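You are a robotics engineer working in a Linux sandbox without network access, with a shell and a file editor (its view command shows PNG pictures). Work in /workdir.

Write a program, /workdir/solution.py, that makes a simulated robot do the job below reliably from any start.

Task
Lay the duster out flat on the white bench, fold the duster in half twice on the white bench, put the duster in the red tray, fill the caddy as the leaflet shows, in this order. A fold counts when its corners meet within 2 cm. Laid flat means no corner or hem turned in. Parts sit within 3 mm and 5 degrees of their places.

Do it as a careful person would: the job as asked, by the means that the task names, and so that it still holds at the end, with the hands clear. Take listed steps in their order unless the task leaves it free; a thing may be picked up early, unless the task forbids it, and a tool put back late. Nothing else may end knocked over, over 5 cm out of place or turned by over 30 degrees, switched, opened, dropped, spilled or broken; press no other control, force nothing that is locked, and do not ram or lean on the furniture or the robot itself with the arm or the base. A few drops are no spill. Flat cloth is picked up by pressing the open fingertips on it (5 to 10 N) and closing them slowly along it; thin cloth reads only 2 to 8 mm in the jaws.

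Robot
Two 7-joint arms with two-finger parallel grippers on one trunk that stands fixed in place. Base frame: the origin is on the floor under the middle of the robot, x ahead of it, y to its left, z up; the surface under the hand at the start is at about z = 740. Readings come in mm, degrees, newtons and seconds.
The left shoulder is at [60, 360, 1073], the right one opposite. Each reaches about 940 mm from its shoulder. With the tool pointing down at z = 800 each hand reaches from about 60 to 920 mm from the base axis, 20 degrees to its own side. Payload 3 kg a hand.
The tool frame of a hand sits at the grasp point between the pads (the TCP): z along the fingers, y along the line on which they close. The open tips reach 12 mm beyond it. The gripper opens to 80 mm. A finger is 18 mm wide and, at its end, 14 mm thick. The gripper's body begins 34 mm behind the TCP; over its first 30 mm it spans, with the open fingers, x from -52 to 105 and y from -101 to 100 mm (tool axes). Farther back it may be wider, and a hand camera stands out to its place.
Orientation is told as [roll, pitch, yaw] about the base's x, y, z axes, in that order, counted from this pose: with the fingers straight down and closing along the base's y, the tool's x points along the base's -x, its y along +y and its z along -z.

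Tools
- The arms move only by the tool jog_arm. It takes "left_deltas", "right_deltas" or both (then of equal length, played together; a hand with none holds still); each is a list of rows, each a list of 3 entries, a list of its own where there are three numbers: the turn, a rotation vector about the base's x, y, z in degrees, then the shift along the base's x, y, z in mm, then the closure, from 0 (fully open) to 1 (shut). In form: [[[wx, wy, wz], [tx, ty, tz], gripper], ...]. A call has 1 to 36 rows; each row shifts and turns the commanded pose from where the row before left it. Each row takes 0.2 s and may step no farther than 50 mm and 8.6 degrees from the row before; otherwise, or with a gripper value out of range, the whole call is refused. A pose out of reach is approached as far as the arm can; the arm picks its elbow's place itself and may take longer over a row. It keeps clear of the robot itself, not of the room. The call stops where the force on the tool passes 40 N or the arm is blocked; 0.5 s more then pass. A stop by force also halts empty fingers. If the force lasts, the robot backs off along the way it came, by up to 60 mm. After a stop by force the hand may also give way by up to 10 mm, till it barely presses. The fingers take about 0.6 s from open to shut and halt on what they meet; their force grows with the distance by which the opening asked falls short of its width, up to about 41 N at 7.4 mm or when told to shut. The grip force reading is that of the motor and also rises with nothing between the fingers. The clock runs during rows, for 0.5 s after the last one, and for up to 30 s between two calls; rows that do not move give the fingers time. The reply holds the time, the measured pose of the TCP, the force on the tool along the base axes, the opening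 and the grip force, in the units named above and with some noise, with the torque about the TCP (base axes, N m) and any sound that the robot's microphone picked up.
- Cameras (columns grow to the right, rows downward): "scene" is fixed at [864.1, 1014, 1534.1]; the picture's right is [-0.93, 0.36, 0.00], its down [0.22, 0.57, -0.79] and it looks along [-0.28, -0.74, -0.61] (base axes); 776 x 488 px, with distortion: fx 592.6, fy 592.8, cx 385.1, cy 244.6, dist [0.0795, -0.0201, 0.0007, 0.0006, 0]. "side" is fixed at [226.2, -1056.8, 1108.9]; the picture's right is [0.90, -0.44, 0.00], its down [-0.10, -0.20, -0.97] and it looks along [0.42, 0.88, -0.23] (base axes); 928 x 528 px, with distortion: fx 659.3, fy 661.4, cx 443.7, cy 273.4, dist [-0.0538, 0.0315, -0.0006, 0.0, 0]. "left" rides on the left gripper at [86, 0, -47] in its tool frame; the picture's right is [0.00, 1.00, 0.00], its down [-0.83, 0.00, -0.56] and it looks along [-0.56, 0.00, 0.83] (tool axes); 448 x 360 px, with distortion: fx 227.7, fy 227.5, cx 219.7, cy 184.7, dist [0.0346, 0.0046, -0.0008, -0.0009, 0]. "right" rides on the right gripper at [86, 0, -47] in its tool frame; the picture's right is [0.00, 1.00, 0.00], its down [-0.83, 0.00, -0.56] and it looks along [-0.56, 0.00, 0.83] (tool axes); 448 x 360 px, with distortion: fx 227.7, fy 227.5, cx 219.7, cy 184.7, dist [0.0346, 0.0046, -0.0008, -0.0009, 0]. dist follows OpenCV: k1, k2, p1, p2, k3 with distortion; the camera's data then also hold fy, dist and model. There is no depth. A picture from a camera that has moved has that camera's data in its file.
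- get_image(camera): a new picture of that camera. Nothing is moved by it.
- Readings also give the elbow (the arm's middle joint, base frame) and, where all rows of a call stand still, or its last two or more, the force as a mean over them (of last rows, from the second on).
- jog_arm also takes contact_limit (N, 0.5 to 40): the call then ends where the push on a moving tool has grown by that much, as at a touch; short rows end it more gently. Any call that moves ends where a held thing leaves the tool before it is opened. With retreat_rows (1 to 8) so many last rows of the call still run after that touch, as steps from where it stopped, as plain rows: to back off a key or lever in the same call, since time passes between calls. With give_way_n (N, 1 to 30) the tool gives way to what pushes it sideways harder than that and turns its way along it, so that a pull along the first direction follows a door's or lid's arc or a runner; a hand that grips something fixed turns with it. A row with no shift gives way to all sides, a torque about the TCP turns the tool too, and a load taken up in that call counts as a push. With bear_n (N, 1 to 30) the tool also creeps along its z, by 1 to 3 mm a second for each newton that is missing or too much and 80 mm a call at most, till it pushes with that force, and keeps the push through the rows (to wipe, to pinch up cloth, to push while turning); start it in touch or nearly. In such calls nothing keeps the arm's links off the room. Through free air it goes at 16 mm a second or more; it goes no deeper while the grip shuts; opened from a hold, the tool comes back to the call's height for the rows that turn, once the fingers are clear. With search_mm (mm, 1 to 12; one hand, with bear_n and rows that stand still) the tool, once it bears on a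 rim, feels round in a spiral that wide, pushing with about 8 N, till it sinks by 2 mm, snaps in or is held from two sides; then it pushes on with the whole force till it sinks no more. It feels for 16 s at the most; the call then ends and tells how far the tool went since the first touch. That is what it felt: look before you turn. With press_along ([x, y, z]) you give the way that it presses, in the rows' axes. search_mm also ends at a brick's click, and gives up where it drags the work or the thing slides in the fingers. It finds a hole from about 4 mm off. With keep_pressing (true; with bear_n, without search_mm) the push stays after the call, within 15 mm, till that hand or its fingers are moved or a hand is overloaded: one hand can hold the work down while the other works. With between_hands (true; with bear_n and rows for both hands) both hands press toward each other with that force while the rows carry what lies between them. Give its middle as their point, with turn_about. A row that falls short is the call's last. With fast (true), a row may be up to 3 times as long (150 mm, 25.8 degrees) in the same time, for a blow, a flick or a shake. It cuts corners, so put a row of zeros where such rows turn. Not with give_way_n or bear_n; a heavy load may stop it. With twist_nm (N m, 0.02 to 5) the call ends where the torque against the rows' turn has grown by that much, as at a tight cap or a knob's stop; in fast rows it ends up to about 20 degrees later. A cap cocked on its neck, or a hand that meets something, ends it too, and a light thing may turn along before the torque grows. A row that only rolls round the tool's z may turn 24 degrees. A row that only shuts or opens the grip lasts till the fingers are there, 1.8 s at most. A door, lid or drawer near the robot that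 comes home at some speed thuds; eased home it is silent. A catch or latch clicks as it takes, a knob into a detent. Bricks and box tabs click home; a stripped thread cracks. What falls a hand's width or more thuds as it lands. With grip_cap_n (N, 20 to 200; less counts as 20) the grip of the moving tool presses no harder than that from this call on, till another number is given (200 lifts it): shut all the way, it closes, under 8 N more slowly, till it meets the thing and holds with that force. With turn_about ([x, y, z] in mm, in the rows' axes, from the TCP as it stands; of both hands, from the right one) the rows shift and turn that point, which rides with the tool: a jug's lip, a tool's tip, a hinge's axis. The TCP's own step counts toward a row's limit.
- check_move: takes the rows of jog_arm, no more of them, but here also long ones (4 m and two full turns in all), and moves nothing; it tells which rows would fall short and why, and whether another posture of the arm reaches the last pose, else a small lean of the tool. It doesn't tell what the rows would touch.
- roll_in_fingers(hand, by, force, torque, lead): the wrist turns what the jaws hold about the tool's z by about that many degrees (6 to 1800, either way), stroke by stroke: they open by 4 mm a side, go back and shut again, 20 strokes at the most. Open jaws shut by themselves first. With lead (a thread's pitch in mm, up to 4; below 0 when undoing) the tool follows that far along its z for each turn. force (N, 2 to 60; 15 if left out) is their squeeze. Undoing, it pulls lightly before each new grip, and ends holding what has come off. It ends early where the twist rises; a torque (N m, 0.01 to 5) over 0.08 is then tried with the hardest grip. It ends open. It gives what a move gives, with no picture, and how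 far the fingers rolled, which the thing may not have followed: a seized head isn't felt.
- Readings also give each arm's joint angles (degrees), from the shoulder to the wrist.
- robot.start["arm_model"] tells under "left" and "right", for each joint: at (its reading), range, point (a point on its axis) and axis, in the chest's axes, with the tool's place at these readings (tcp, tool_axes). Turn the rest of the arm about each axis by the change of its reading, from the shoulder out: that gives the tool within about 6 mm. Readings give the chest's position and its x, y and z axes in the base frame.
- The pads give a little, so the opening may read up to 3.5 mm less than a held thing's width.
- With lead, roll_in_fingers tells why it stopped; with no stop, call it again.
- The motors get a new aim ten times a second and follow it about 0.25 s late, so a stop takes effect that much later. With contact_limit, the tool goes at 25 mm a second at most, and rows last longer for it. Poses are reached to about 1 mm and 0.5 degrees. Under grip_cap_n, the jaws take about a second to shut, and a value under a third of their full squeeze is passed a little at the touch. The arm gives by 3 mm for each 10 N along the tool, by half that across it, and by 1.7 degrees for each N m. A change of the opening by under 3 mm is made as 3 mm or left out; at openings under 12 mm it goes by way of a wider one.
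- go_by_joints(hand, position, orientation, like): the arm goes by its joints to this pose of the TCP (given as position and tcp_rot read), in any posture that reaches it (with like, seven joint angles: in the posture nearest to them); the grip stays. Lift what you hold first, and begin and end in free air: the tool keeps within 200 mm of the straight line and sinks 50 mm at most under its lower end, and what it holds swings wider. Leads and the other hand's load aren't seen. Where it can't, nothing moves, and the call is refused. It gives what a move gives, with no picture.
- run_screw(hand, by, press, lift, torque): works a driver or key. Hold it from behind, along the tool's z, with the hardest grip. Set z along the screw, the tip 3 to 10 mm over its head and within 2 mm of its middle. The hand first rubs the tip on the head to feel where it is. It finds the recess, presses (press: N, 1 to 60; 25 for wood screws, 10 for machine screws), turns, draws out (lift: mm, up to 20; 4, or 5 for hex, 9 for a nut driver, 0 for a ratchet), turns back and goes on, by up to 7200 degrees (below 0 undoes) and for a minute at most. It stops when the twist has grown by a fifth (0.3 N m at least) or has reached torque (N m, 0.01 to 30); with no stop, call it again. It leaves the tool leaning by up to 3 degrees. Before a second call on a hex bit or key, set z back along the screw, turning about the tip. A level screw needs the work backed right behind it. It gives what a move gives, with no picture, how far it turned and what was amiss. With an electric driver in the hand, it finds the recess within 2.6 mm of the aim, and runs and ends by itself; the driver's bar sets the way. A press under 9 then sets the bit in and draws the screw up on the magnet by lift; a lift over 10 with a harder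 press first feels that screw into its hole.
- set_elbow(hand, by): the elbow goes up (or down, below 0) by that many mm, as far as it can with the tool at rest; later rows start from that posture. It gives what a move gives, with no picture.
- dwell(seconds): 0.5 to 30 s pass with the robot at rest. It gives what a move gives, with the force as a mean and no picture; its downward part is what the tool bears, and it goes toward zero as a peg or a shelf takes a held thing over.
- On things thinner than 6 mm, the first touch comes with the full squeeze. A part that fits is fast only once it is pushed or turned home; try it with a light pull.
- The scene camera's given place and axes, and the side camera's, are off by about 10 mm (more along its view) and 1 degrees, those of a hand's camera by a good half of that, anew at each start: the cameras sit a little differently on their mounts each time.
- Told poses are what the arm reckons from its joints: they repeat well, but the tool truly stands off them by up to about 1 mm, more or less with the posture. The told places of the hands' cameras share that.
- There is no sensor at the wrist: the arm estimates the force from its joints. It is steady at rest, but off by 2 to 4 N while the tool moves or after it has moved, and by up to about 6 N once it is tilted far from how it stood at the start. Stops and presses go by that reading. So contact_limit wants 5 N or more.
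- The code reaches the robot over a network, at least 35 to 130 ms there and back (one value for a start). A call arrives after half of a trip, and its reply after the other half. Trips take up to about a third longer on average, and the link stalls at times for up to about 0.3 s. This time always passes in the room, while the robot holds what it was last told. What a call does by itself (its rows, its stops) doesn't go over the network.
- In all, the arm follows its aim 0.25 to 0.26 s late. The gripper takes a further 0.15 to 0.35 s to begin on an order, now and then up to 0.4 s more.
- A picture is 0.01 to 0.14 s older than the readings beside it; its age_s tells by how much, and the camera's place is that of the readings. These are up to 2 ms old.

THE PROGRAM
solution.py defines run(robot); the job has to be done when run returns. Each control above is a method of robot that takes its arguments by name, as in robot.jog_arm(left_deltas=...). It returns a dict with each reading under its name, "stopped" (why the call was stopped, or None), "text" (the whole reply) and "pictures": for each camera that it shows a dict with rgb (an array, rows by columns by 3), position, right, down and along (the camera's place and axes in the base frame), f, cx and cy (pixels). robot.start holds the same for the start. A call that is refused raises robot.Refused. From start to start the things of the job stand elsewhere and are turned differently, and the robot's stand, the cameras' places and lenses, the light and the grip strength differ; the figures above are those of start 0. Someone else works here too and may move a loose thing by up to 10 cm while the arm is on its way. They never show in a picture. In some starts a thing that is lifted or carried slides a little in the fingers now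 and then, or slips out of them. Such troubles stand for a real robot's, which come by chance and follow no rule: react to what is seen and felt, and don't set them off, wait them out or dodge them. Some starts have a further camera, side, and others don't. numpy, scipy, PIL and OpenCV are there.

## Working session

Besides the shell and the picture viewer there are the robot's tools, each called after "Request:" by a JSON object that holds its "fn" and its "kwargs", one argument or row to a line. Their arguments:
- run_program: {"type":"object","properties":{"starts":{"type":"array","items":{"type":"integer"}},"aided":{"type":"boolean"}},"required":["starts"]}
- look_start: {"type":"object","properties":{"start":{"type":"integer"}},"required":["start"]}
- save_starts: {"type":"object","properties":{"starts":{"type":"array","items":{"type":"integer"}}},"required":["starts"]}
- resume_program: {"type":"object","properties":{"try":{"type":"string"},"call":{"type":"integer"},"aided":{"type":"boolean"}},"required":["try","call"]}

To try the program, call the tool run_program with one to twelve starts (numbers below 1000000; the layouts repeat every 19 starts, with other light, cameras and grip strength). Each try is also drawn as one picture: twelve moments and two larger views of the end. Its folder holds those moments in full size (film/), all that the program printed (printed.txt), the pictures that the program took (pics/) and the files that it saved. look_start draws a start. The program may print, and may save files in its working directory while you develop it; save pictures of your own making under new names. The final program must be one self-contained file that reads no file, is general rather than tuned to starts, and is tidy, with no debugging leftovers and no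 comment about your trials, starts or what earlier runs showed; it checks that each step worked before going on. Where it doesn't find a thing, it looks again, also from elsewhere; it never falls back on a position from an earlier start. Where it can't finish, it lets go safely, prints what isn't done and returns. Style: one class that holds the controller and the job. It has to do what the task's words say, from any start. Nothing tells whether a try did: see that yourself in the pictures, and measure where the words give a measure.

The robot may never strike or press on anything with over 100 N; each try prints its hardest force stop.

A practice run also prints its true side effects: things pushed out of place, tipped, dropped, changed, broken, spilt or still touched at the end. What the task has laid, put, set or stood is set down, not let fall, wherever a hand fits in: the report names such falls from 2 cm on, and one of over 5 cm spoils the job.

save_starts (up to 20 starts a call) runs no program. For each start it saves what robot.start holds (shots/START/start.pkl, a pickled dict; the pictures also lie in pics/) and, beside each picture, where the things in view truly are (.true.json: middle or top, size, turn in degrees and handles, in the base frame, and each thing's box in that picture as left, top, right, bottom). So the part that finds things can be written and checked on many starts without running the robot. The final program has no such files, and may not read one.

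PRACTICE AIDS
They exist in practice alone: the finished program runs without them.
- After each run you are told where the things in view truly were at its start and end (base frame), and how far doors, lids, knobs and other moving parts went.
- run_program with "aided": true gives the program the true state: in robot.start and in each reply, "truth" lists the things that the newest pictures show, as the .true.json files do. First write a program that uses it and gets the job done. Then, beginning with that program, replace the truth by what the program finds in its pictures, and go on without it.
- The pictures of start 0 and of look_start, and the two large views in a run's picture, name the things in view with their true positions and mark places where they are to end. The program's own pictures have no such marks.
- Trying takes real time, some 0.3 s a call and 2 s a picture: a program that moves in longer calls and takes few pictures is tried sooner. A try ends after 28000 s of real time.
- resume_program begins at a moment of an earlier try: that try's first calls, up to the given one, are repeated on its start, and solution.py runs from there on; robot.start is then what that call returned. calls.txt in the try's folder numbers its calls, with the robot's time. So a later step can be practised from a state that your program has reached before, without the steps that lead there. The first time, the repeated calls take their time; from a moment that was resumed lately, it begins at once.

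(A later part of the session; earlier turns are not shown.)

```bash
cd /workdir && ls && wc -l src/*.py && cat src/a_head.py src/b_motion.py
```

```text
__pycache__
cal.py
core.py
core_old.py
dev.py
e1.py
e10.py
e11.py
e12.py
e13.py
e14.py
e15.py
e16.py
e17.py
e18.py
e19.py
e2.py
e20.py
e21.py
e22.py
e3.py
e4.py
e5.py
e6.py
e7.py
e8.py
e9.py
ed.py
f1.py
f2.py
folds.py
grip.py
hk.py
hooks.py
hs.py
k.sh
kink.py
lab.py
last.sh
lib.py
mk.sh
mkl.sh
mont.py
mounts.py
mounts_dev.py
pics
pin.py
pk.py
runs
seq.py
seq2.py
seq3.py
setup.py
shots
show.sh
solution.py
src
src_ctx5
src_ctx6
src_ctx7
src_ctx8
src_ctx9
st.tpl
start0
t1.py
t10.py
t11.py
t12.py
t13.py
t14.py
t15.py
t16.py
t2.py
t3.py
t4.py
t5.py
t6.py
t7.py
t8.py
t9.py
tong.py
top.py
truth.py
v
views.py
wr.py
zoom.py
  197 src/a_head.py
  132 src/b_motion.py
  199 src/c_see.py
  159 src/d_survey.py
   97 src/e_shape.py
  405 src/f_cloth.py
  197 src/g_caddy.py
   49 src/h_main.py
 1435 total
import math
from itertools import permutations, product, zip_longest

import cv2
import numpy as np
from scipy.optimize import least_squares
from scipy.spatial import cKDTree
from scipy.spatial.transform import Rotation

HANDS = ('left', 'right')
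UP = np.array([0.0, 0.0, 1.0])
AHEAD = np.array([1.0, 0.0, 0.0])
ACROSS = np.array([0.0, 1.0, 0.0])
STILL = np.zeros(3)
FINGERS_DOWN = np.diag([-1.0, 1.0, -1.0])
SHOULDER = {'left': np.array([60.0, 360.0, 1073.0]), 'right': np.array([60.0, -360.0, 1073.0])}
MID_YAW = {'left': -45.0, 'right': 45.0}
CAMERA = np.array([86.0, 0.0, -47.0])
HAND_BOXES = [((-21, -102, -125), (21, 102, -34)), ((-53, -18, -110), (-21, 18, -46)),
              ((21, -17, -110), (110, 17, -49)), ((-70, -70, -230), (47, 70, -108))]
CLEAR_ROWS = 245
BENCH = 740.0
TOUCH = BENCH + 14.0
BENCH_DEPTH = 680.0
BENCH_WIDTH = 1180.0
SIDE = 333.0
SIZES = [(SIDE, SIDE), (SIDE, 165.0), (165.0, 165.0)]
VIEWS = [(470.0, 2.0), (380.0, 5.0), (310.0, 9.0)]
ONE_LAYER = 3.05
TWO_LAYERS = 4.3
FLOOR = 4.0
RIM = 34.0


def unit(v):
    v = np.asarray(v, float)
    return v / (np.linalg.norm(v, axis=-1, keepdims=True) + 1e-12)


def at(p, z):
    return np.array([p[0], p[1], z], float)


def gap(a, b):
    return math.hypot(a[0] - b[0], a[1] - b[1])


def heading(v):
    return math.degrees(math.atan2(v[1], v[0]))


def ray(degrees):
    return np.array([math.cos(math.radians(degrees)), math.sin(math.radians(degrees)), 0.0])


def wrap(degrees, period=360.0):
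    return (degrees + period / 2) % period - period / 2


def spin(vector):
    return Rotation.from_rotvec(np.array(vector, float), degrees=True).as_matrix()


def facing(out, lean=0.0):
    """Fingers down, the camera on the side `out`, the hand leaning that way by `lean`."""
    return tipped(spin((heading(out) - 180) * UP) @ FINGERS_DOWN, at(out, 0), lean)


def tipped(turn, way, degrees):
    """The hand's turn with its body leaning toward `way`."""
    return spin(np.cross(UP, unit(way)) * degrees) @ turn


def posed(points, pose):
    """Points of a thing that stands on the bench at pose (x, y, yaw)."""
    return points @ spin(pose[2] * UP).T + at(pose, BENCH)


def evenly(points, spacing):
    """Evenly spaced points, counter-clockwise, along a closed line in the plane."""
    if cv2.contourArea(points.astype(np.float32), True) < 0:
        points = points[::-1]
    closed = np.vstack([points, points[:1]])
    run = np.r_[0, np.cumsum(np.linalg.norm(np.diff(closed, axis=0), axis=1))]
    marks = np.arange(spacing / 2, run[-1], spacing)
    return np.column_stack([np.interp(marks, run, closed[:, 0]), np.interp(marks, run, closed[:, 1]), np.zeros(len(marks))])


def tiers(top, *stack):
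    """A thing made of tiers (height reached, length, breadth or 0 if round, tone) with the tone of its top.

    A tone is brightness, redness and yellowness against the bench. The result holds points that span the
    thing's hull, points that cover its skin, and marks: place, normal, tone and the area that each stands for."""
    hull, skin, marks, floor = [], [], [], 0.0
    for height, length, breadth, tone in stack:
        half = np.array([length, breadth or length, 0]) / 2
        if breadth:
            rim = [half * (x, y, 0) for x, y in ((1, 1), (-1, 1), (-1, -1), (1, -1))]
            faces = [(half * (ray(a) + ray(a + 90) * s), ray(a), abs(half @ ray(a + 90)) * 2 / 3) for a in range(0, 360, 90) for s in (-0.6, 0, 0.6)]
        else:
            rim = [half * ray(a) for a in range(0, 360, 15)]
            faces = [(half * ray(a), ray(a), length * math.pi / 12) for a in range(0, 360, 30)]
        hull += [p + z * UP for p in rim for z in (floor, height)]
        count = max(1, round((height - floor) / 16))
        around = np.vstack([evenly(np.array(rim)[:, :2], 7 + length / 20), rim if breadth else rim[:1]])
        skin += [around + z * UP for z in np.linspace(height, floor, count, endpoint=False)]
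        for z in floor + (np.arange(count) + 0.5) * (height - floor) / count:
            marks += [np.r_[p + z * UP, normal, tone, width * (height - floor) / count] for p, normal, width in faces]
        floor = height
    if length > 100:
        spots = [STILL] + [(x, y, 0) for x in np.linspace(-0.92, 0.92, 7) for y in (-0.88, 0, 0.88)]
    else:
        spots = [STILL] + [ray(a) * 0.55 for a in range(0, 360, 60)]
    lid = [np.r_[half * p + floor * UP, UP, top, 4 * half[0] * half[1] / len(spots)] for p in spots]
    skin += [around * share + floor * UP for share in ((0.25, 0.5, 0.75) if length > 100 else (0.4,))]
    return {'hull': np.array(hull), 'skin': np.vstack(skin), 'marks': np.array(lid + marks), 'height': floor,
            'round': not stack[0][2], 'girth': stack[0][1], 'neck': length}


def stance(thing, tip=STILL, seated=False):
    """The thing turned by `tip` and set on the bench or in its pocket, ringed by marks that must not look like it."""
    turn = spin(tip)
    hull, marks = thing['hull'] @ turn.T, thing['marks'].copy()
    origin = -at((hull.max(0) + hull.min(0)) / 2, hull[:, 2].min() - FLOOR * seated)
    hull += origin
    marks[:, :3], marks[:, 3:6] = marks[:, :3] @ turn.T + origin, marks[:, 3:6] @ turn.T
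    lit = np.maximum(marks[:, 5], 0) - thing['marks'][:, 5]
    marks[:, 6] += 0.5 * lit
    marks[:, 7:9] *= 1 + 0.3 * lit[:, None]
    marks = marks[marks[:, 2] >= RIM * seated]
    colour = np.hypot(marks[:, 7], marks[:, 8])
    tone = marks[np.argmax(colour + 0.1 * (marks[:, 5] > 0.7)), 6:9]
    outline = cv2.convexHull(hull[:, :2].astype(np.float32))[:, 0]
    outline = evenly(outline, cv2.arcLength(outline, True) / 20)
    outward = np.cross(unit(np.roll(outline, -1, 0) - np.roll(outline, 1, 0)), UP)
    ring = [np.r_[at(p + out * 9, hull[:, 2].max()), out, tone, -1] for p, out in zip(outline, outward)]
    upright = not np.any(tip)
    key = marks[np.hypot(marks[:, 0], marks[:, 1]) < 25]
    return dict(thing, hull=hull, skin=thing['skin'] @ turn.T + origin, marks=np.vstack([marks] + ring * (not seated)),
                key=key[::1 + len(key) // 14], turn=turn, origin=origin, upright=upright,
                yaws=[0] if upright and thing['round'] else range(0, 180 if upright else 360, 15))


def leaflet():
    """The leaflet's leaning face about the orange disc in its plan view, with points that fill its bulk."""
    dark, paper, orange = (-1.3, 0, 0), (-0.05, 0.01, 0.02), (-0.6, 0.25, 0.22)
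    spots = [(0, 35, orange), (-10, 35, orange), (10, 35, orange), (-214, 60, orange), (-57, 35, (-1.0, 0.22, 0.11)), (-228, 85, (-1.0, -0.08, -0.2))]
    spots += [(u, z, dark) for u, z in ((-75, 58), (-30, 58), (35, 58), (75, 58), (-75, 20), (75, 20), (-40, 99), (43, 99), (-160, 33))]
    spots += [(u, z, paper) for u, z in ((-95, 25), (-95, 90), (94, 25), (94, 90), (-40, 7), (50, 7), (-270, 15), (-125, 100))]
    marks = np.array([np.r_[u, 0.54 * z, z, 0, -0.88, 0.47, tone, 1] for u, z, tone in spots])
    face = [(u, 0.54 * z, z) for u in np.linspace(-312, 108, 22) for z in np.linspace(0, 265, 16)]
    prop = [(u, y, z) for u in (-312, 108) for y in np.linspace(0, 193, 9) for z in np.linspace(0, 265, 9) if y > 0.54 * z]
    return {'marks': marks, 'key': marks[:1], 'skin': np.array(face + prop), 'yaws': range(-120, -59, 5)}


REST = {'left': (np.array([420.0, 230.0, 1080.0]), facing(ACROSS)), 'right': (np.array([430.0, -450.0, 1080.0]), facing(-ACROSS))}
TRAY = stance(tiers((-0.5, 0.31, 0.16), (24, 243, 243, (-0.9, 0.33, 0.17))))
TRAY_WALLS = TRAY['skin'][np.abs(TRAY['skin'][:, :2]).max(1) > 115]
CADDY = stance(tiers((-0.95, 0, -0.015), (34, 210, 128, (-1.5, 0, 0))))
LEAFLET = leaflet()
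PARTS = {
    'loupe': tiers((-0.22, -0.048, -0.065), (40, 29, 0, (-0.55, 0, 0)), (58, 30, 0, (-1.25, 0, 0))),
    'can': tiers((-0.9, 0, 0), (64, 34, 0, (-1.05, -0.14, 0.04)), (76, 34, 0, (-0.9, -0.06, 0.02)),
                 (88, 34, 0, (-1.15, -0.16, 0.04)), (108, 30, 0, (-1.3, 0, 0))),
    'tube': tiers((0.2, 0, 0.01), (65, 26, 0, (-0.38, 0, 0.01)), (82, 26, 0, (-0.75, 0, 0)), (102, 27, 0, (-0.32, 0, 0.01))),
    'bottle': tiers((0.19, 0, 0.01), (82, 40, 0, (-0.9, -0.06, -0.16)), (105, 22, 0, (-0.4, 0, 0))),
    'pot': tiers((-0.24, 0.24, 0.24), (20, 44, 0, (-0.9, 0.2, 0.18)), (38, 44, 0, (-0.82, 0.1, 0.1)), (60, 45, 0, (-0.72, 0.26, 0.24))),
    'block': tiers((-0.68, 0.27, 0.15), (65, 44, 20, (-1.1, 0.24, 0.125))),
    'brush': tiers((-0.2, 0.08, 0.19), (66, 30, 16, (-0.72, 0.075, 0.23)), (82, 27, 10, (-0.75, 0.09, 0.24))),
}
POCKETS = {'loupe': (79.2, 34), 'can': (27.5, 34), 'tube': (-22.5, 34), 'bottle': (-76, 34),
           'brush': (70, -34), 'pot': (0, -33.5), 'block': (-70, -34)}
UPRIGHT = {name: stance(part) for name, part in PARTS.items()}
LYING = {name: [stance(part, tip) for tip in [(0, 90, 0), (90, 0, 0)][:2 - part['round']]] for name, part in PARTS.items()}
SEATED = {name: stance(part, seated=True) for name, part in PARTS.items()}


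class GiveUp(Exception):
    pass


class Job:
    def __init__(self, robot):
        self.robot = robot
        self.now = robot.start
        self.closure = {h: 0.0 if self.width(h) > 70 else 1 - self.width(h) / 80 for h in HANDS}
        self.mount = {h: np.zeros(6) for h in HANDS}
        self.things = {}
        self.misses = dict.fromkeys(PARTS, 0)
        self.near_edge = self.right_edge = self.zone = self.parking = self.tray_home = self.view = None
        self.last_hold, self.loose_side, self.widest, self.moves_left = None, -AHEAD, 0.0, 70
        self.draws = self.stale = self.fumbles = self.bite = 0
        self.luck = np.random.default_rng(0)

    def note(self, *words):
        pass


    # ---------------------------------------------------------------- motion

    def place(self, hand):
        return np.array(self.now[hand + '_position'], float)

    def turn(self, hand):
        return Rotation.from_euler('xyz', self.now[hand + '_tcp_rot'], degrees=True).as_matrix() @ FINGERS_DOWN

    def width(self, hand):
        return float(self.now[hand + '_grip_width'])

    def load(self, hand):
        return float(self.now[hand + '_wrist_force'][2])

    def holds(self, hand):
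        return self.closure[hand] > 0.99 and self.width(hand) > 0.8

    @staticmethod
    def split(hand, place, turn):
        """Tilt and yaw of a pose, the yaw counted so that the wrist never winds past its ends."""
        axis = np.cross(-UP, turn[:, 2])
        tilt = unit(axis) * math.degrees(math.atan2(np.linalg.norm(axis), -turn[2, 2]))
        middle = heading(place - SHOULDER[hand]) + MID_YAW[hand]
        return tilt, middle + wrap(heading(-(spin(-tilt) @ turn)[:, 0]) - middle)

    def wound(self, hand, place, turn):
        """How many degrees the wrist stands from the middle of its range at this pose."""
        return abs(self.split(hand, place, turn)[1] - heading(place - SHOULDER[hand]) - MID_YAW[hand])

    def rows(self, ways, step, swing=8.3):
        """Rows along straight legs through (place, turn, closure) marks; None keeps a value."""
        ways = {h: w if isinstance(w, list) else [w] for h, w in ways.items()}
        last = {h: (self.place(h), self.turn(h), self.closure[h]) for h in ways}
        rows = {h: [] for h in ways}
        for marks in zip_longest(*ways.values(), fillvalue=()):
            legs, count = {}, 1
            for hand, mark in zip(ways, marks):
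                start = last[hand]
                end = tuple(s if m is None else m for m, s in zip(mark + (None,) * 3, start))
                (tilt0, yaw0), (tilt1, yaw1) = self.split(hand, *start[:2]), self.split(hand, *end[:2])
                legs[hand] = (start, end, tilt0, yaw0, tilt1, yaw1)
                angle = math.hypot(np.linalg.norm(tilt1 - tilt0) + 0.3 * abs(yaw1 - yaw0), yaw1 - yaw0)
                count = max(count, math.ceil(np.linalg.norm(end[0] - start[0]) / step), math.ceil(angle / swing))
            for hand, (start, end, tilt0, yaw0, tilt1, yaw1) in legs.items():
                before = start[1]
                for share in np.arange(1, count + 1) / count:
                    turn = spin(tilt0 + (tilt1 - tilt0) * share) @ spin((yaw0 + (yaw1 - yaw0) * share) * UP) @ FINGERS_DOWN
                    rows[hand].append([Rotation.from_matrix(turn @ before.T).as_rotvec(degrees=True).tolist(),
                                       ((end[0] - start[0]) / count).tolist(),
                                       float(start[2] + (end[2] - start[2]) * share)])
                    before = turn
                last[hand] = end
        return rows, last

    def jog(self, rows, **options):
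        """Plays rows; tells whether they ran to their end."""
        for first in range(0, len(next(iter(rows.values()))), 36):
            part = {h: r[first:first + 36] for h, r in rows.items()}
            self.now = self.robot.jog_arm(**{h + '_deltas': r for h, r in part.items()}, **options)
            for hand, played in part.items():
                self.closure[hand] = played[-1][2]
            if self.now['stopped']:
                self.note('STOP', self.now['stopped'][:90], self.place(hand).round(), self.now[hand + '_wrist_force'])
                return False
        return True

    def move(self, ways, step=45.0, rest=0, **options):
        """Moves the hands together through their marks; tells whether they all arrived."""
        rows, goal = self.rows(ways, step)
        for hand in rows:
            rows[hand] += [[[0, 0, 0], [0, 0, 0], float(goal[hand][2])]] * rest
        if not self.jog(rows, **options):
            return False
        arrived = all(np.linalg.norm(self.place(h) - goal[h][0]) < 9 and
                      Rotation.from_matrix(self.turn(h) @ goal[h][1].T).magnitude() < 0.06 for h in rows)
        self.note(*(() if arrived else ('SHORT', {h: (self.place(h).round().tolist(), goal[h][0].round().tolist()) for h in rows}, [t[t.find('row'):][:150] for t in self.now['text'].split('\n') if 'out of reach' in t])))
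        return arrived

    def reachable(self, ways):
        rows = self.rows(ways, 300.0, 50.0)[0]
        try:
            text = self.robot.check_move(**{h + '_deltas': r[:36] for h, r in rows.items()})['text']
        except self.robot.Refused:
            return False
        self.note(*(('NOREACH', text[:170]) if 'fall short' in text else ()))
        return 'fall short' not in text

    def shift(self, steps, **options):
        return self.move({h: (self.place(h) + s,) for h, s in steps.items()}, **options)

    def jaws(self, widths, count=1, **options):
        return self.jog({h: [[[0, 0, 0], [0, 0, 0], 1 - w / 80]] * count for h, w in widths.items()}, **options)

    def risen(self, hand, level):
        return (at(self.place(hand), max(self.place(hand)[2], level)),)

    def unwind(self, hand):
        """Brings an arm whose elbow or wrist has wandered off back to its plain posture, at its resting place."""
        joints = self.now[hand + '_joint angles']
        self.note(hand, 'joints', np.round(joints).tolist())
        if max(abs(joints[2]), abs(joints[4])) < 50:
            return
        place, turn = REST[hand]
        side = 1 if hand == 'right' else -1
        bearing, yaw = heading(place - SHOULDER[hand]), self.split(hand, place, turn)[1]
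        self.move({hand: self.risen(hand, 1080)})
        try:
            self.now = self.robot.go_by_joints(hand=hand, position=place.tolist(),
                                               orientation=Rotation.from_matrix(turn @ FINGERS_DOWN).as_euler('xyz', degrees=True).tolist(),
                                               like=[side * bearing, -20, 0, 135, 0, 65, side * (bearing - yaw)])
        except self.robot.Refused:
            self.move({hand: REST[hand]})
        self.note(hand, 'unwound', np.round(self.now[hand + '_joint angles']).tolist())

    def skins(self, *left_out):
        return np.vstack([posed(thing['skin'], pose) for name, (thing, pose) in self.things.items() if name not in left_out])

    @staticmethod
    def clearance(place, turn, opening, points, fingers=1.0):
        """The least distance between a hand at this pose and these points or the bench; the fingers' is weighted."""
        jaw = opening / 2
        boxes = HAND_BOXES + [((-9, -jaw - 15, -12), (9, jaw + 15, 12)), ((-11, -jaw - 25, -34), (11, jaw + 25, -12))]
        local = (points - place) @ turn
        local = local[np.abs(local).max(1) < 300]
        least = min(weight * np.linalg.norm(np.maximum(0, np.maximum(low - local, local - high)), axis=1).min(initial=100)
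                    for (low, high), weight in zip(boxes, (1, 1, 1, 1, fingers, fingers)))
        return min(least, min(place[2] + np.minimum(low * turn[2], high * turn[2]).sum() for low, high in HAND_BOXES) - BENCH + 10)

    @staticmethod
    def in_range(hand, place, turn):
        return 260 < np.linalg.norm((place - 207 * turn[:, 2] - SHOULDER[hand])[:2]) < 786
```

```bash
cd /workdir && cat src/f_cloth.py
```

```text
    # ---------------------------------------------------------------- handling cloth

    @staticmethod
    def out_for(hand, place, closing):
        """The side for the camera, across the closing line, that leaves the wrist the most play."""
        out = np.cross(UP, unit(closing))
        return -out if out @ ray(heading(place - SHOULDER[hand]) + MID_YAW[hand]) > 0 else out

    def workable(self, hand, place, turn, opening=50):
        return (self.in_range(hand, place, turn) and place[0] > self.near_edge + 8 and place[1] > self.right_edge + 8 and
                self.clearance(at(place, TOUCH), turn, opening, self.skins('tray')) > 12 and
                self.clearance(at(place, TOUCH + 3), turn, opening, posed(TRAY_WALLS, self.things['tray'][1])) > 3)

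    def unhindered(self, ways):
        """Whether the hands keep clear of everything that stands on the bench along their (place, turn) marks."""
        standing = self.skins('tray')
        return all(self.clearance(start[0] + (end[0] - start[0]) * share, end[1], 40, standing) > 12
                   for way in ways.values() for start, end in zip(way, way[1:]) for share in (0.33, 0.67, 1))

    @staticmethod
    def descent(spots, opening=50):
        """The ways down to just over each hand's (place, turn, drift)."""
        return {h: [(at(place + at(turn[:, 0], 0) * 25 * (len(spots) - 1), 930), turn, 1 - opening / 80), (at(place, 830),), (place + (TOUCH + 24) * UP,)]
                for h, (place, turn, _) in spots.items()}

    def press(self, spots, opening, push):
        """Brings the fingertips down on the cloth until they bear on it; tells whether they got there."""
        self.move({h: self.risen(h, 930) for h in spots})
        if not self.move(self.descent(spots, opening), rest=2):
            return False
        wanted = {h: np.clip(self.load(h), -5, 5) + push for h in spots}
        self.move({h: [(place + (TOUCH + z) * UP,) for z in (7, 3, 0, -push / 5)] for h, (place, _, _) in spots.items()}, 9, rest=2)
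        for _ in range(4):
            self.note('press', {h: (float(self.place(h)[2]), float(round(self.load(h) - wanted[h], 1))) for h in spots})
            if all(abs(self.load(h) - wanted[h]) < 2.5 for h in spots):
                break
            self.shift({h: UP * np.clip(0.38 * (self.load(h) - wanted[h]), -3, 2.5) for h in spots}, rest=2)
        return True

    def pinch(self, spots, singly=(), least=0.8):
        """Presses the open fingertips on the cloth and gathers it; each tool goes along its drift while it shuts.

        The hands in `singly` have to take one layer only, and all at least the width `least`. After a failure
        the next bite is made to differ."""
        self.fumbles += 1
        if not self.press(spots, 50, 8):
            return False
        self.jog({h: [[[0, 0, 0], (drift / 6 * (k < 7)).tolist(), min(1.0, 0.375 + k / 9.6)] for k in range(1, 10)]
                  for h, (_, _, drift) in spots.items()})
        if max(self.width(h) for h in spots) > 5:
            self.jaws(dict.fromkeys(spots, 0))
        self.move({h: (self.place(h) + 20 * UP, None, 1.0) for h in spots}, rest=1)
        self.note('pinched', {h: self.width(h) for h in spots}, singly)
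        thick = any(self.width(h) > ONE_LAYER for h in singly)
        if all(self.width(h) > least for h in spots) and not thick:
            self.fumbles, self.bite = 0, 0
            return True
        self.bite += 3 * (self.bite < 8)
        self.stale += thick
        self.shift({h: -12 * UP for h in spots})
        self.let_go({h: -drift for h, (_, _, drift) in spots.items()})
        return False

    def smooth(self, corner, outward, dent):
        """Holds the cloth down with one finger while the other sweeps outward over a corner."""
        depth = np.clip(2 * dent + 28, 48, 78)
        opening = min(80.0, depth + 10)
        for veer in (0, 30, -30):
            way = ray(heading(outward) + veer)
            place = corner - way * depth
            spots = {'right': (place, tipped(facing(self.out_for('right', place, way)), way, -self.spare), STILL)}
            if (self.workable('right', place + way * opening / 2, spots['right'][1], opening) and self.in_range('right', *spots['right'][:2]) and
                    self.reachable(self.descent(spots, 0))):
                self.note('smooth', corner.round(), round(dent, 1), veer)
                if self.press(spots, 0, 6):
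                    step = self.turn('right')[:, 1] * np.sign(self.turn('right')[:, 1] @ way) * opening / 16
                    self.jog({'right': [[[0, 0, 0], (step * (1 < k < 10)).tolist(), 1 - opening / 80 * min(1, k / 8)] for k in range(1, 11)]})
                return self.shift({'right': 60 * UP})

    def let_go(self, drifts, opening=44.0):
        self.jog({h: [[[0, 0, 0], (drift / 4 * (k < 5)).tolist(), 1 - opening / 80 * min(1, k / 4)] for k in range(1, 7)]
                  for h, drift in drifts.items()})
        self.shift({h: 70 * UP for h in drifts})

    @staticmethod
    def line(left, right):
        """The middle, course and span of the line from the right hand to the left."""
        return (left + right) / 2, 100 + wrap(heading(left - right) - 100), gap(left, right)

    def carriage(self, left, right, stations, lean):
        """The ways that take both hands from these places through (middle, course, span) stations, cloth unstrained."""
        ways, last = {h: [] for h in HANDS}, self.line(left, right)
        for station in stations:
            for share in np.linspace(0, 1, 2 + int(abs(station[1] - last[1]) / 14))[1:]:
                middle, course, span = (a + (b - a) * share for a, b in zip(last, station))
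                for hand, out in zip(HANDS, (ray(course), -ray(course))):
                    ways[hand].append((middle + out * span / 2, facing(out, lean)))
            last = station
        return ways

    def carry(self, stations, lean, step):
        done = self.move(self.carriage(self.place('left'), self.place('right'), stations, lean), step)
        return done and all(self.holds(h) for h in HANDS)

    def can_carry(self, spots, stations, lean):
        ways = self.carriage(spots['left'][0], spots['right'][0], stations, lean)
        return self.reachable({h: down + ways[h] for h, down in self.descent(spots).items()})

    def trail(self, hand, top=1215.0):
        """Lets the duster hang from one hand and draws it over the bench, so that a corner trails."""
        here = self.place(hand)
        if hand == 'right' and gap(self.things['tray'][1], self.parking) < 40:
            start, end, out = self.zone + (-125, 135, 0), np.array([self.zone[0] + 105, self.right_edge + 60, 0]), ray(-50)
        else:
            start, end, out = self.zone + (-110, 60, 0), self.zone + (90, 90, 0), ACROSS if hand == 'left' else -ACROSS
        aside = at((here[0], min(here[1], self.zone[1] + 10)), max(here[2], 830))
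        self.move({hand: [(aside,), (at(start + (40, -60, 0), top - 70), facing(out)), (at(start, top),)]}, rest=1)
        self.move({hand: [(at(start + (end - start) * share, z),) for share, z in ((0.05, top - 40), (0.4, top - 150), (0.88, 830), (1, 772))]}, 38)
        self.let_go({hand: STILL})
        return end

    def set_down(self):
        """Lays the duster on the bench with one hand after a two-handed carry has gone wrong."""
        holder = next((h for h in ('right', 'left') if self.holds(h)), None)
        self.note('set_down', holder)
        for hand in HANDS:
            if hand != holder:
                self.jaws({hand: 50}, 2)
                self.move({hand: [self.risen(hand, 1000), REST[hand]]})
        if holder:
            self.trail(holder, 1130.0)

    # ---------------------------------------------------------------- laying the duster flat

    def draw_out(self, outline, last_hold):
        """Lifts the duster by the tip that lies farthest from `last_hold`; returns where it was let go, or None."""
        middle, holds = outline.mean(0), []
        for index in range(0, len(outline), 3):
            inward = unit(outline[np.linalg.norm(outline - outline[index], axis=1) < 60].mean(0) - outline[index] +
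                          np.cross(UP, outline[(index + 8) % len(outline)] - outline[index - 8]) * 0.2)
            place = outline[index] + inward * (18 if self.fumbles % 2 else 40)
            if self.depth_in(outline, place + inward * 20) > 5:
                tip = outline[index]
                worth = gap(tip, middle) + 0.3 * (middle[1] - tip[1]) if last_hold is None else gap(tip, last_hold)
                holds.append((worth + self.luck.uniform(0, 4 + 25 * self.fumbles), place, facing(self.out_for('right', place, inward)), inward * 25))
        for _, *spot in sorted(holds, key=lambda hold: -hold[0]):
            if self.workable('right', *spot[:2]) and self.reachable(self.descent({'right': spot})):
                self.note('draw_out', spot[0].round())
                return self.trail('right') if self.pinch({'right': spot}) else None
        return None

    def hand_spots(self, ends, inward):
        """The ways in which both hands can take hold at the left and right (point, margin, inset) ends of a line."""
        out, choices = unit(ends[0][0] - ends[1][0]), []
        for hand, (point, margin, inset, *_), way in zip(HANDS, ends, (out, -out)):
            place = point - way * margin + inward * inset
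            turns = [facing(way, lean) for lean in ((10, 0, 20, 26) if gap(ends[0][0], ends[1][0]) - ends[0][1] - ends[1][1] > 205 else (20,))]
            choices.append([(place, turn, inward * 25) for turn in turns if self.workable(hand, place, turn)])
        return [dict(zip(HANDS, pair)) for pair in product(choices[0], choices[1][:1])]

    def inset(self):
        """How far inside a hem the hand takes hold; farther after a miss."""
        return 4 + self.bite

    def whole_hems(self, outline):
        """Pairs of square corners that have a whole hem between them, each with its worth."""
        spread = self.spread(outline)
        corners = [c for c in self.corners(outline) if 62 < c['angle'] < 118 and spread > 0.55]
        for a, b in permutations(corners, 2):
            length, course = gap(a['tip'], b['tip']), heading(b['tip'] - a['tip'])
            between = np.roll(outline, -a['index'], 0)[:(b['index'] - a['index']) % len(outline)]
            skew = abs(wrap(heading(a['on']) - course)), abs(wrap(heading(-b['back']) - course))
            if SIDE - 50 < length < SIDE + 15 and max(skew) < 25 and np.abs(np.cross(ray(course), between - a['tip'])[:, 2]).max() < 32:
                flaws = sum(abs(c['angle'] - 90) / 2 + max(0, 70 - c['run']) / 4 + c['blunt'] for c in (a, b))
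                inward = ray(course + 90)
                worth = 58 + 120 * max(0.0, spread - 0.7) - abs(length - SIDE) / 2 - sum(skew) / 2 - flaws + 10 * (inward[0] - 1)
                for margin in (13, 45):
                    yield worth + self.luck.uniform(0, 14) - margin / 2, [(c['tip'], margin, self.inset(), False) for c in (a, b)], inward

    def part_hems(self, outline):
        """Long straight edges that trailed when the duster was last laid; of two layers only one may be taken."""
        square, pointed = (20, self.inset() + 2, self.spread(outline) < 0.7), (25, 8, False)
        for corner in self.corners(outline):
            for way in (-1, 1):
                run, along, _ = self.straight(outline, corner['index'], way, SIDE + 40, 10)
                inward = np.cross(UP, along * way)
                for length in np.arange(min(run, SIDE), 175 + square[0], -25.0) if inward[0] > 0.2 and run < SIDE + 25 else ():
                    last = corner['tip'] + along * length
                    holds = (pointed if corner['angle'] < 65 else square,
                             square if self.depth_in(outline, last - along * 45 + inward * 75) > 0 else pointed)
                    if square in holds:
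                        yield length - 25 * along[1] + self.luck.uniform(0, 15 * self.fumbles), [(corner['tip'],) + holds[0], (last,) + holds[1]], inward

    def flanks(self, outline, head):
        """The head of the drawn-out duster, paired with spots where its sides bulge most."""
        head = outline[np.argmax(outline @ unit(head - outline.mean(0)))]
        axis = unit(outline.mean(0) - head)
        for point in outline[::3]:
            if 250 < gap(point, head) < 335:
                off = np.cross(axis, point - head)[2]
                inward = np.cross(unit(point - head), UP) * np.sign(off)
                if self.depth_in(outline, point + unit(head - point) * 15 + inward * 35) > 5:
                    yield abs(off) + gap(point, head) / 10, [(head, 40, 0, False), (point, 15, 9, False)], inward

    def far_ends(self, outline):
        """Pairs of spots of the duster that lie far apart."""
        points = outline[::4]
        apart = np.triu(np.linalg.norm(points[:, None] - points[None], axis=2))
        for flat in np.argsort(-apart, axis=None)[:1500:3]:
            a, b = points[flat // len(points)], points[flat % len(points)]
            inside = min(self.depth_in(outline, p + unit(q - p) * 40) for p, q in ((a, b), (b, a)))
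            if gap(a, b) > 270 and inside > 7:
                yield gap(a, b) + min(inside, 16), [(a, 40, 0, False), (b, 40, 0, False)], STILL

    def lay_route(self, span, reach):
        """Stations that draw the hanging duster over the bench's near edge and lay it down, and the hands' lean."""
        end = self.zone[0] + reach
        begin = max(end - 430, 265)
        marks = [(begin, 1110), (begin + 25, 1010), (end - 105, 835), (end - 12, 784), (end + 3, 777), (end, TOUCH + 7)]
        for shift, lean in product((0, 20, -20, 35), (10, 20) if span > 205 else (20,)):
            y = self.zone[1] + shift - max(0.0, span - SIDE + 26) / 2
            way = [(np.array([x, y + span / 2, z]), facing(ACROSS, lean)) for x, z in marks]
            if self.workable('left', way[-1][0] + 8 * AHEAD, way[-1][1]) and self.unhindered({'left': way}):
                break
        else:
            y, lean = self.zone[1] + SIDE / 2 - 13 - max(span, 260) / 2, 20
        return [(np.array([x, y, z]), 90, span) for x, z in marks], lean

    def lay_out(self, holds, kind):
        """Lifts the duster in both hands by the best of these holds and lays it out; tells whether one was tried."""
        checks, reach = 0, 100 if kind == 'ends' else SIDE / 2 - 30
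        for worth, ends, inward in sorted(holds, key=lambda hold: -hold[0]):
            ends = ends if 25 < heading(ends[0][0] - ends[1][0]) % 360 < 205 else ends[::-1]
            choices = self.hand_spots(ends, inward) if worth > 0 and checks < 6 else []
            if not choices:
                continue
            spots = choices[0]
            middle, course, span = self.line(spots['left'][0], spots['right'][0])
            lift = [(at(middle + (self.zone - middle) * 0.4, 900), course, span), (at(self.zone - 60 * AHEAD, 1110), 90, span)]
            route, lean = self.lay_route(span, reach)
            checks += 1
            if not self.can_carry(spots, lift + route[:3] + route[-1:], lean):
                continue
            self.note('DO', kind, round(worth), [(e[0][:2].round().tolist(),) + e[1:3] for e in ends], 'lean', lean)
            if self.pinch(spots, [h for h, end in zip(HANDS, ends) if end[3]]):
                if self.carry(lift, lean, 45) and self.carry(*self.lay_route(self.take_up_slack(kind, ends), reach), 32):
                    self.laid(kind, ends)
                    self.let_go({h: 12 * AHEAD for h in HANDS})
                else:
                    self.set_down()
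            return True
        return False

    def take_up_slack(self, kind, ends):
        """The span at which the hands lay the duster; unless they hold a whole hem, it is felt out."""
        left, right = self.place('left'), self.place('right')
        if kind == 'hem':
            return SIDE - 4 - ends[0][1] - ends[1][1]
        pull = unit(left - right) * max(0.0, (400 if kind == 'ends' else SIDE + 5 - ends[0][1] - ends[1][1]) - gap(left, right)) / 2
        if np.linalg.norm(pull) > 3:
            self.shift({'left': pull, 'right': -pull}, step=5, contact_limit=5)
        self.note('stretched', round(gap(self.place('left'), self.place('right'))))
        return gap(self.place('left'), self.place('right')) - (6 if self.now['stopped'] else 0)

    def open_up(self, outline):
        """Makes the one move that best works the duster open; returns where it then lies."""
        spread = self.spread(outline)
        if not self.fumbles:
            self.stale = self.stale + 1 if spread < min(self.widest + 0.04, 0.8) else 0
        self.widest = max(self.widest, spread)
        self.note('spread %.2f' % spread, 'stale', self.stale, 'draws', self.draws, 'fumbles', self.fumbles)
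        if self.fumbles > 5:
            tried = False
        elif self.draws:
            long = np.linalg.norm(outline - self.last_hold, axis=1).max() > 390
            tried = (self.draws > 1 or long) and (self.lay_out(self.flanks(outline, self.last_hold), 'ends') or
                                                  self.lay_out(self.far_ends(outline), 'ends'))
        else:
            tried = spread > 0.38 and self.stale < 2 and (self.lay_out(self.whole_hems(outline), 'hem') or
                                                          self.lay_out(self.part_hems(outline), 'edge') or
                                                          self.lay_out(self.far_ends(outline), 'ends'))
        if not tried:
            end = self.draw_out(outline, self.last_hold)
            if end is not None:
                self.last_hold, self.draws, self.widest = end, self.draws + 1, 0.0
                return self.zone - 70 * ACROSS
        elif not self.fumbles:
            self.last_hold, self.draws = self.zone + 250 * AHEAD, 0
            return self.zone
        return outline.mean(0)

    # ---------------------------------------------------------------- folding and stowing

    def fold(self, spots, goals, tilt, least=0.8):
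        """Takes hold of an edge and carries each hand in an arc to its goal; tells whether it was tried."""
        def arc(hand, start):
            way = goals[hand] - at(start, 0)
            return [(at(start + way * share, TOUCH + rise), tipped(spots[hand][1], way, tilt * max(0.0, 2 * share - 1))) for share, rise in self.arc]

        arcs = {h: arc(h, spots[h][0]) for h in spots}
        if not self.unhindered(arcs) or not self.reachable({h: down + arcs[h] for h, down in self.descent(spots).items()}):
            return False
        self.note('FOLDING', len(spots), 'tilt', tilt, {h: g[:2].round().tolist() for h, g in goals.items()})
        if self.pinch(spots, least=least):
            if self.move({h: arc(h, self.place(h)) for h in spots}, 22) and all(self.holds(h) for h in spots):
                self.let_go({h: unit(drift) * 8 for h, (_, _, drift) in spots.items()}, 36)
            else:
                self.set_down()
        return True

    @staticmethod
    def side_first(box, way):
        """The box's corners, counter-clockwise, beginning with the side that faces `way`."""
        return np.roll(box, -np.argmax((box + np.roll(box, -1, 0)) @ way), 0)

    def first_fold(self, square):
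        """Lays one hem on the opposite one with both hands; returns where the duster should then lie, if it was tried."""
        for margin, way, tilt in product((13, 35, 55), (1, -1), (self.tilt, 0)):
            box = self.side_first(square, way * AHEAD)
            held, goals = (box[[1, 0]], box[[2, 3]]) if way > 0 else (box[[0, 1]], box[[3, 2]])
            inward, along = unit(goals.sum(0) - held.sum(0)), unit(goals[0] - goals[1])
            goals = goals - inward * (self.inset() + self.short[0]) + [-along * margin, along * 13]
            for spots in self.hand_spots([(held[0], margin, self.inset()), (held[1], 13, self.inset())], inward):
                self.note('fold1', way, margin, self.inset(), 'lean %.0f' % np.linalg.norm(self.split('left', *spots['left'][:2])[0]))
                if self.fold(spots, dict(zip(HANDS, goals)), tilt):
                    self.loose_side = inward
                    return square.mean(0) + inward * SIDE / 4
        return None

    def second_fold(self, half):
        """Lays the right end on the left one with the right hand; returns where the packet should lie, if it was tried."""
        near_right, far_right, far_left, near_left = self.side_first(half, -ACROSS)
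        start, end = (near_right + far_right) / 2, (near_left + far_left) / 2
        inward, inset = unit(end - start), self.inset() + self.deeper
        place = start + inward * inset
        self.note('fold2', inset, 'dip', self.dip)
        spot = place, tipped(facing(self.out_for('right', place, inward)), -inward, self.dip), inward * 25
        tried = any(self.fold({'right': spot}, {'right': end - inward * (inset + self.short[1])}, tilt, TWO_LAYERS) for tilt in (self.tilt, 0))
        return half.mean(0) + inward * SIDE / 4 if tried else None

    def tidy(self, near, folds, level=0.0):
        """Looks at the duster and smooths its corners; returns its outline and, if it lies well with so many folds, its corners."""
        distance, height = VIEWS[folds]
        for rounds in range(3):
            outline = self.see_duster(near, distance, height + level)
            box = self.frame(outline)
            if box is None:
                return outline, None
            (sides, dents), creases = self.flaws(outline, box, folds), self.creases(outline, height + level)
            self.note('sheet', box[:, :2].round().astype(int).tolist(), 'folds', folds, 'round', rounds, sides.round(), dents.round(1), 'creases', creases)
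            if np.abs(sides).max() > 26 or dents.max() > 32:
                return outline, None
            if folds:
                rough = np.argsort(-box @ (self.loose_side + ACROSS * (folds - 1)))[:3 - folds] if not rounds and not self.fumbles else ()
            else:
                rough = np.flatnonzero(dents > 6 + 3 * rounds) if rounds < 2 else ()
            if not len(rough):
                break
            for k in rough:
                self.smooth(box[k] + level * UP, unit(box[k] - box[k - 1]) + unit(box[k] - box[k - 3]), dents[k])
            near = box.mean(0)
        good = np.abs(sides).max() < 11 and dents.max() < 13 and (not folds or creases < self.crease_limit[folds])
        return outline, box if good else None

    def fold_duster(self, near):
        """Looks and makes one move, over and over, until the duster has been laid flat and folded twice; returns its corners."""
        folds, self.draws, self.widest, self.last_hold = 0, 0, 0.0, None
        while self.moves_left:
            outline, shape = self.tidy(near, folds)
            if shape is not None and folds == 2:
                return shape
            self.moves_left -= 1
            near = None if shape is None or self.fumbles > 3 else (self.first_fold, self.second_fold)[folds](shape)
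            if near is None:
                folds, near = 0, self.open_up(outline)
            elif self.fumbles:
                near = outline.mean(0)
            else:
                folds, self.draws, self.widest = folds + 1, 0, 0.0
        raise GiveUp('the duster could not be laid flat and folded')

    def draw_in(self, packet):
        """Draws the packet by its last fold over the tray's rim and into it."""
        spine = self.side_first(packet, -ACROSS)[:2].mean(0)
        inward = unit(packet.mean(0) - spine)
        place = spine + inward * (self.inset() + self.spine)
        turn = facing(self.out_for('right', place, inward))
        self.note('draw_in', self.inset() + self.spine, self.stow_route[0])
        if not self.workable('right', place, turn) or not self.pinch({'right': (place, turn, inward * 25)}):
            return
        end, turn = at(self.things['tray'][1], 0) - ACROSS * (60 - self.spine), facing(self.out_for('right', place, ACROSS))
        route = [(at(end + back * ACROSS, z), turn) for back, z in self.stow_route if back < place[1] - end[1] or not back]
        self.move({'right': [(at(self.place('right') - 20 * ACROSS, route[0][0][2]),)] + route}, 18)
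        self.let_go({'right': -ACROSS * 4}, 32)

    def stow(self, packet):
        """Brings the tray beside the packet and lays the packet in it; tells whether it lies there well folded."""
        self.slide_tray(np.array([packet.mean(0)[0], self.parking[1], 0]))
        for _ in range(4):
            self.draw_in(packet)
            outline, packet = self.tidy(packet.mean(0), 2) if self.fumbles else self.tidy(self.things['tray'][1], 2, FLOOR)
            if packet is None or np.abs(outline - at(self.things['tray'][1], 0)).max() < 116:
                return packet is not None
        return False
```

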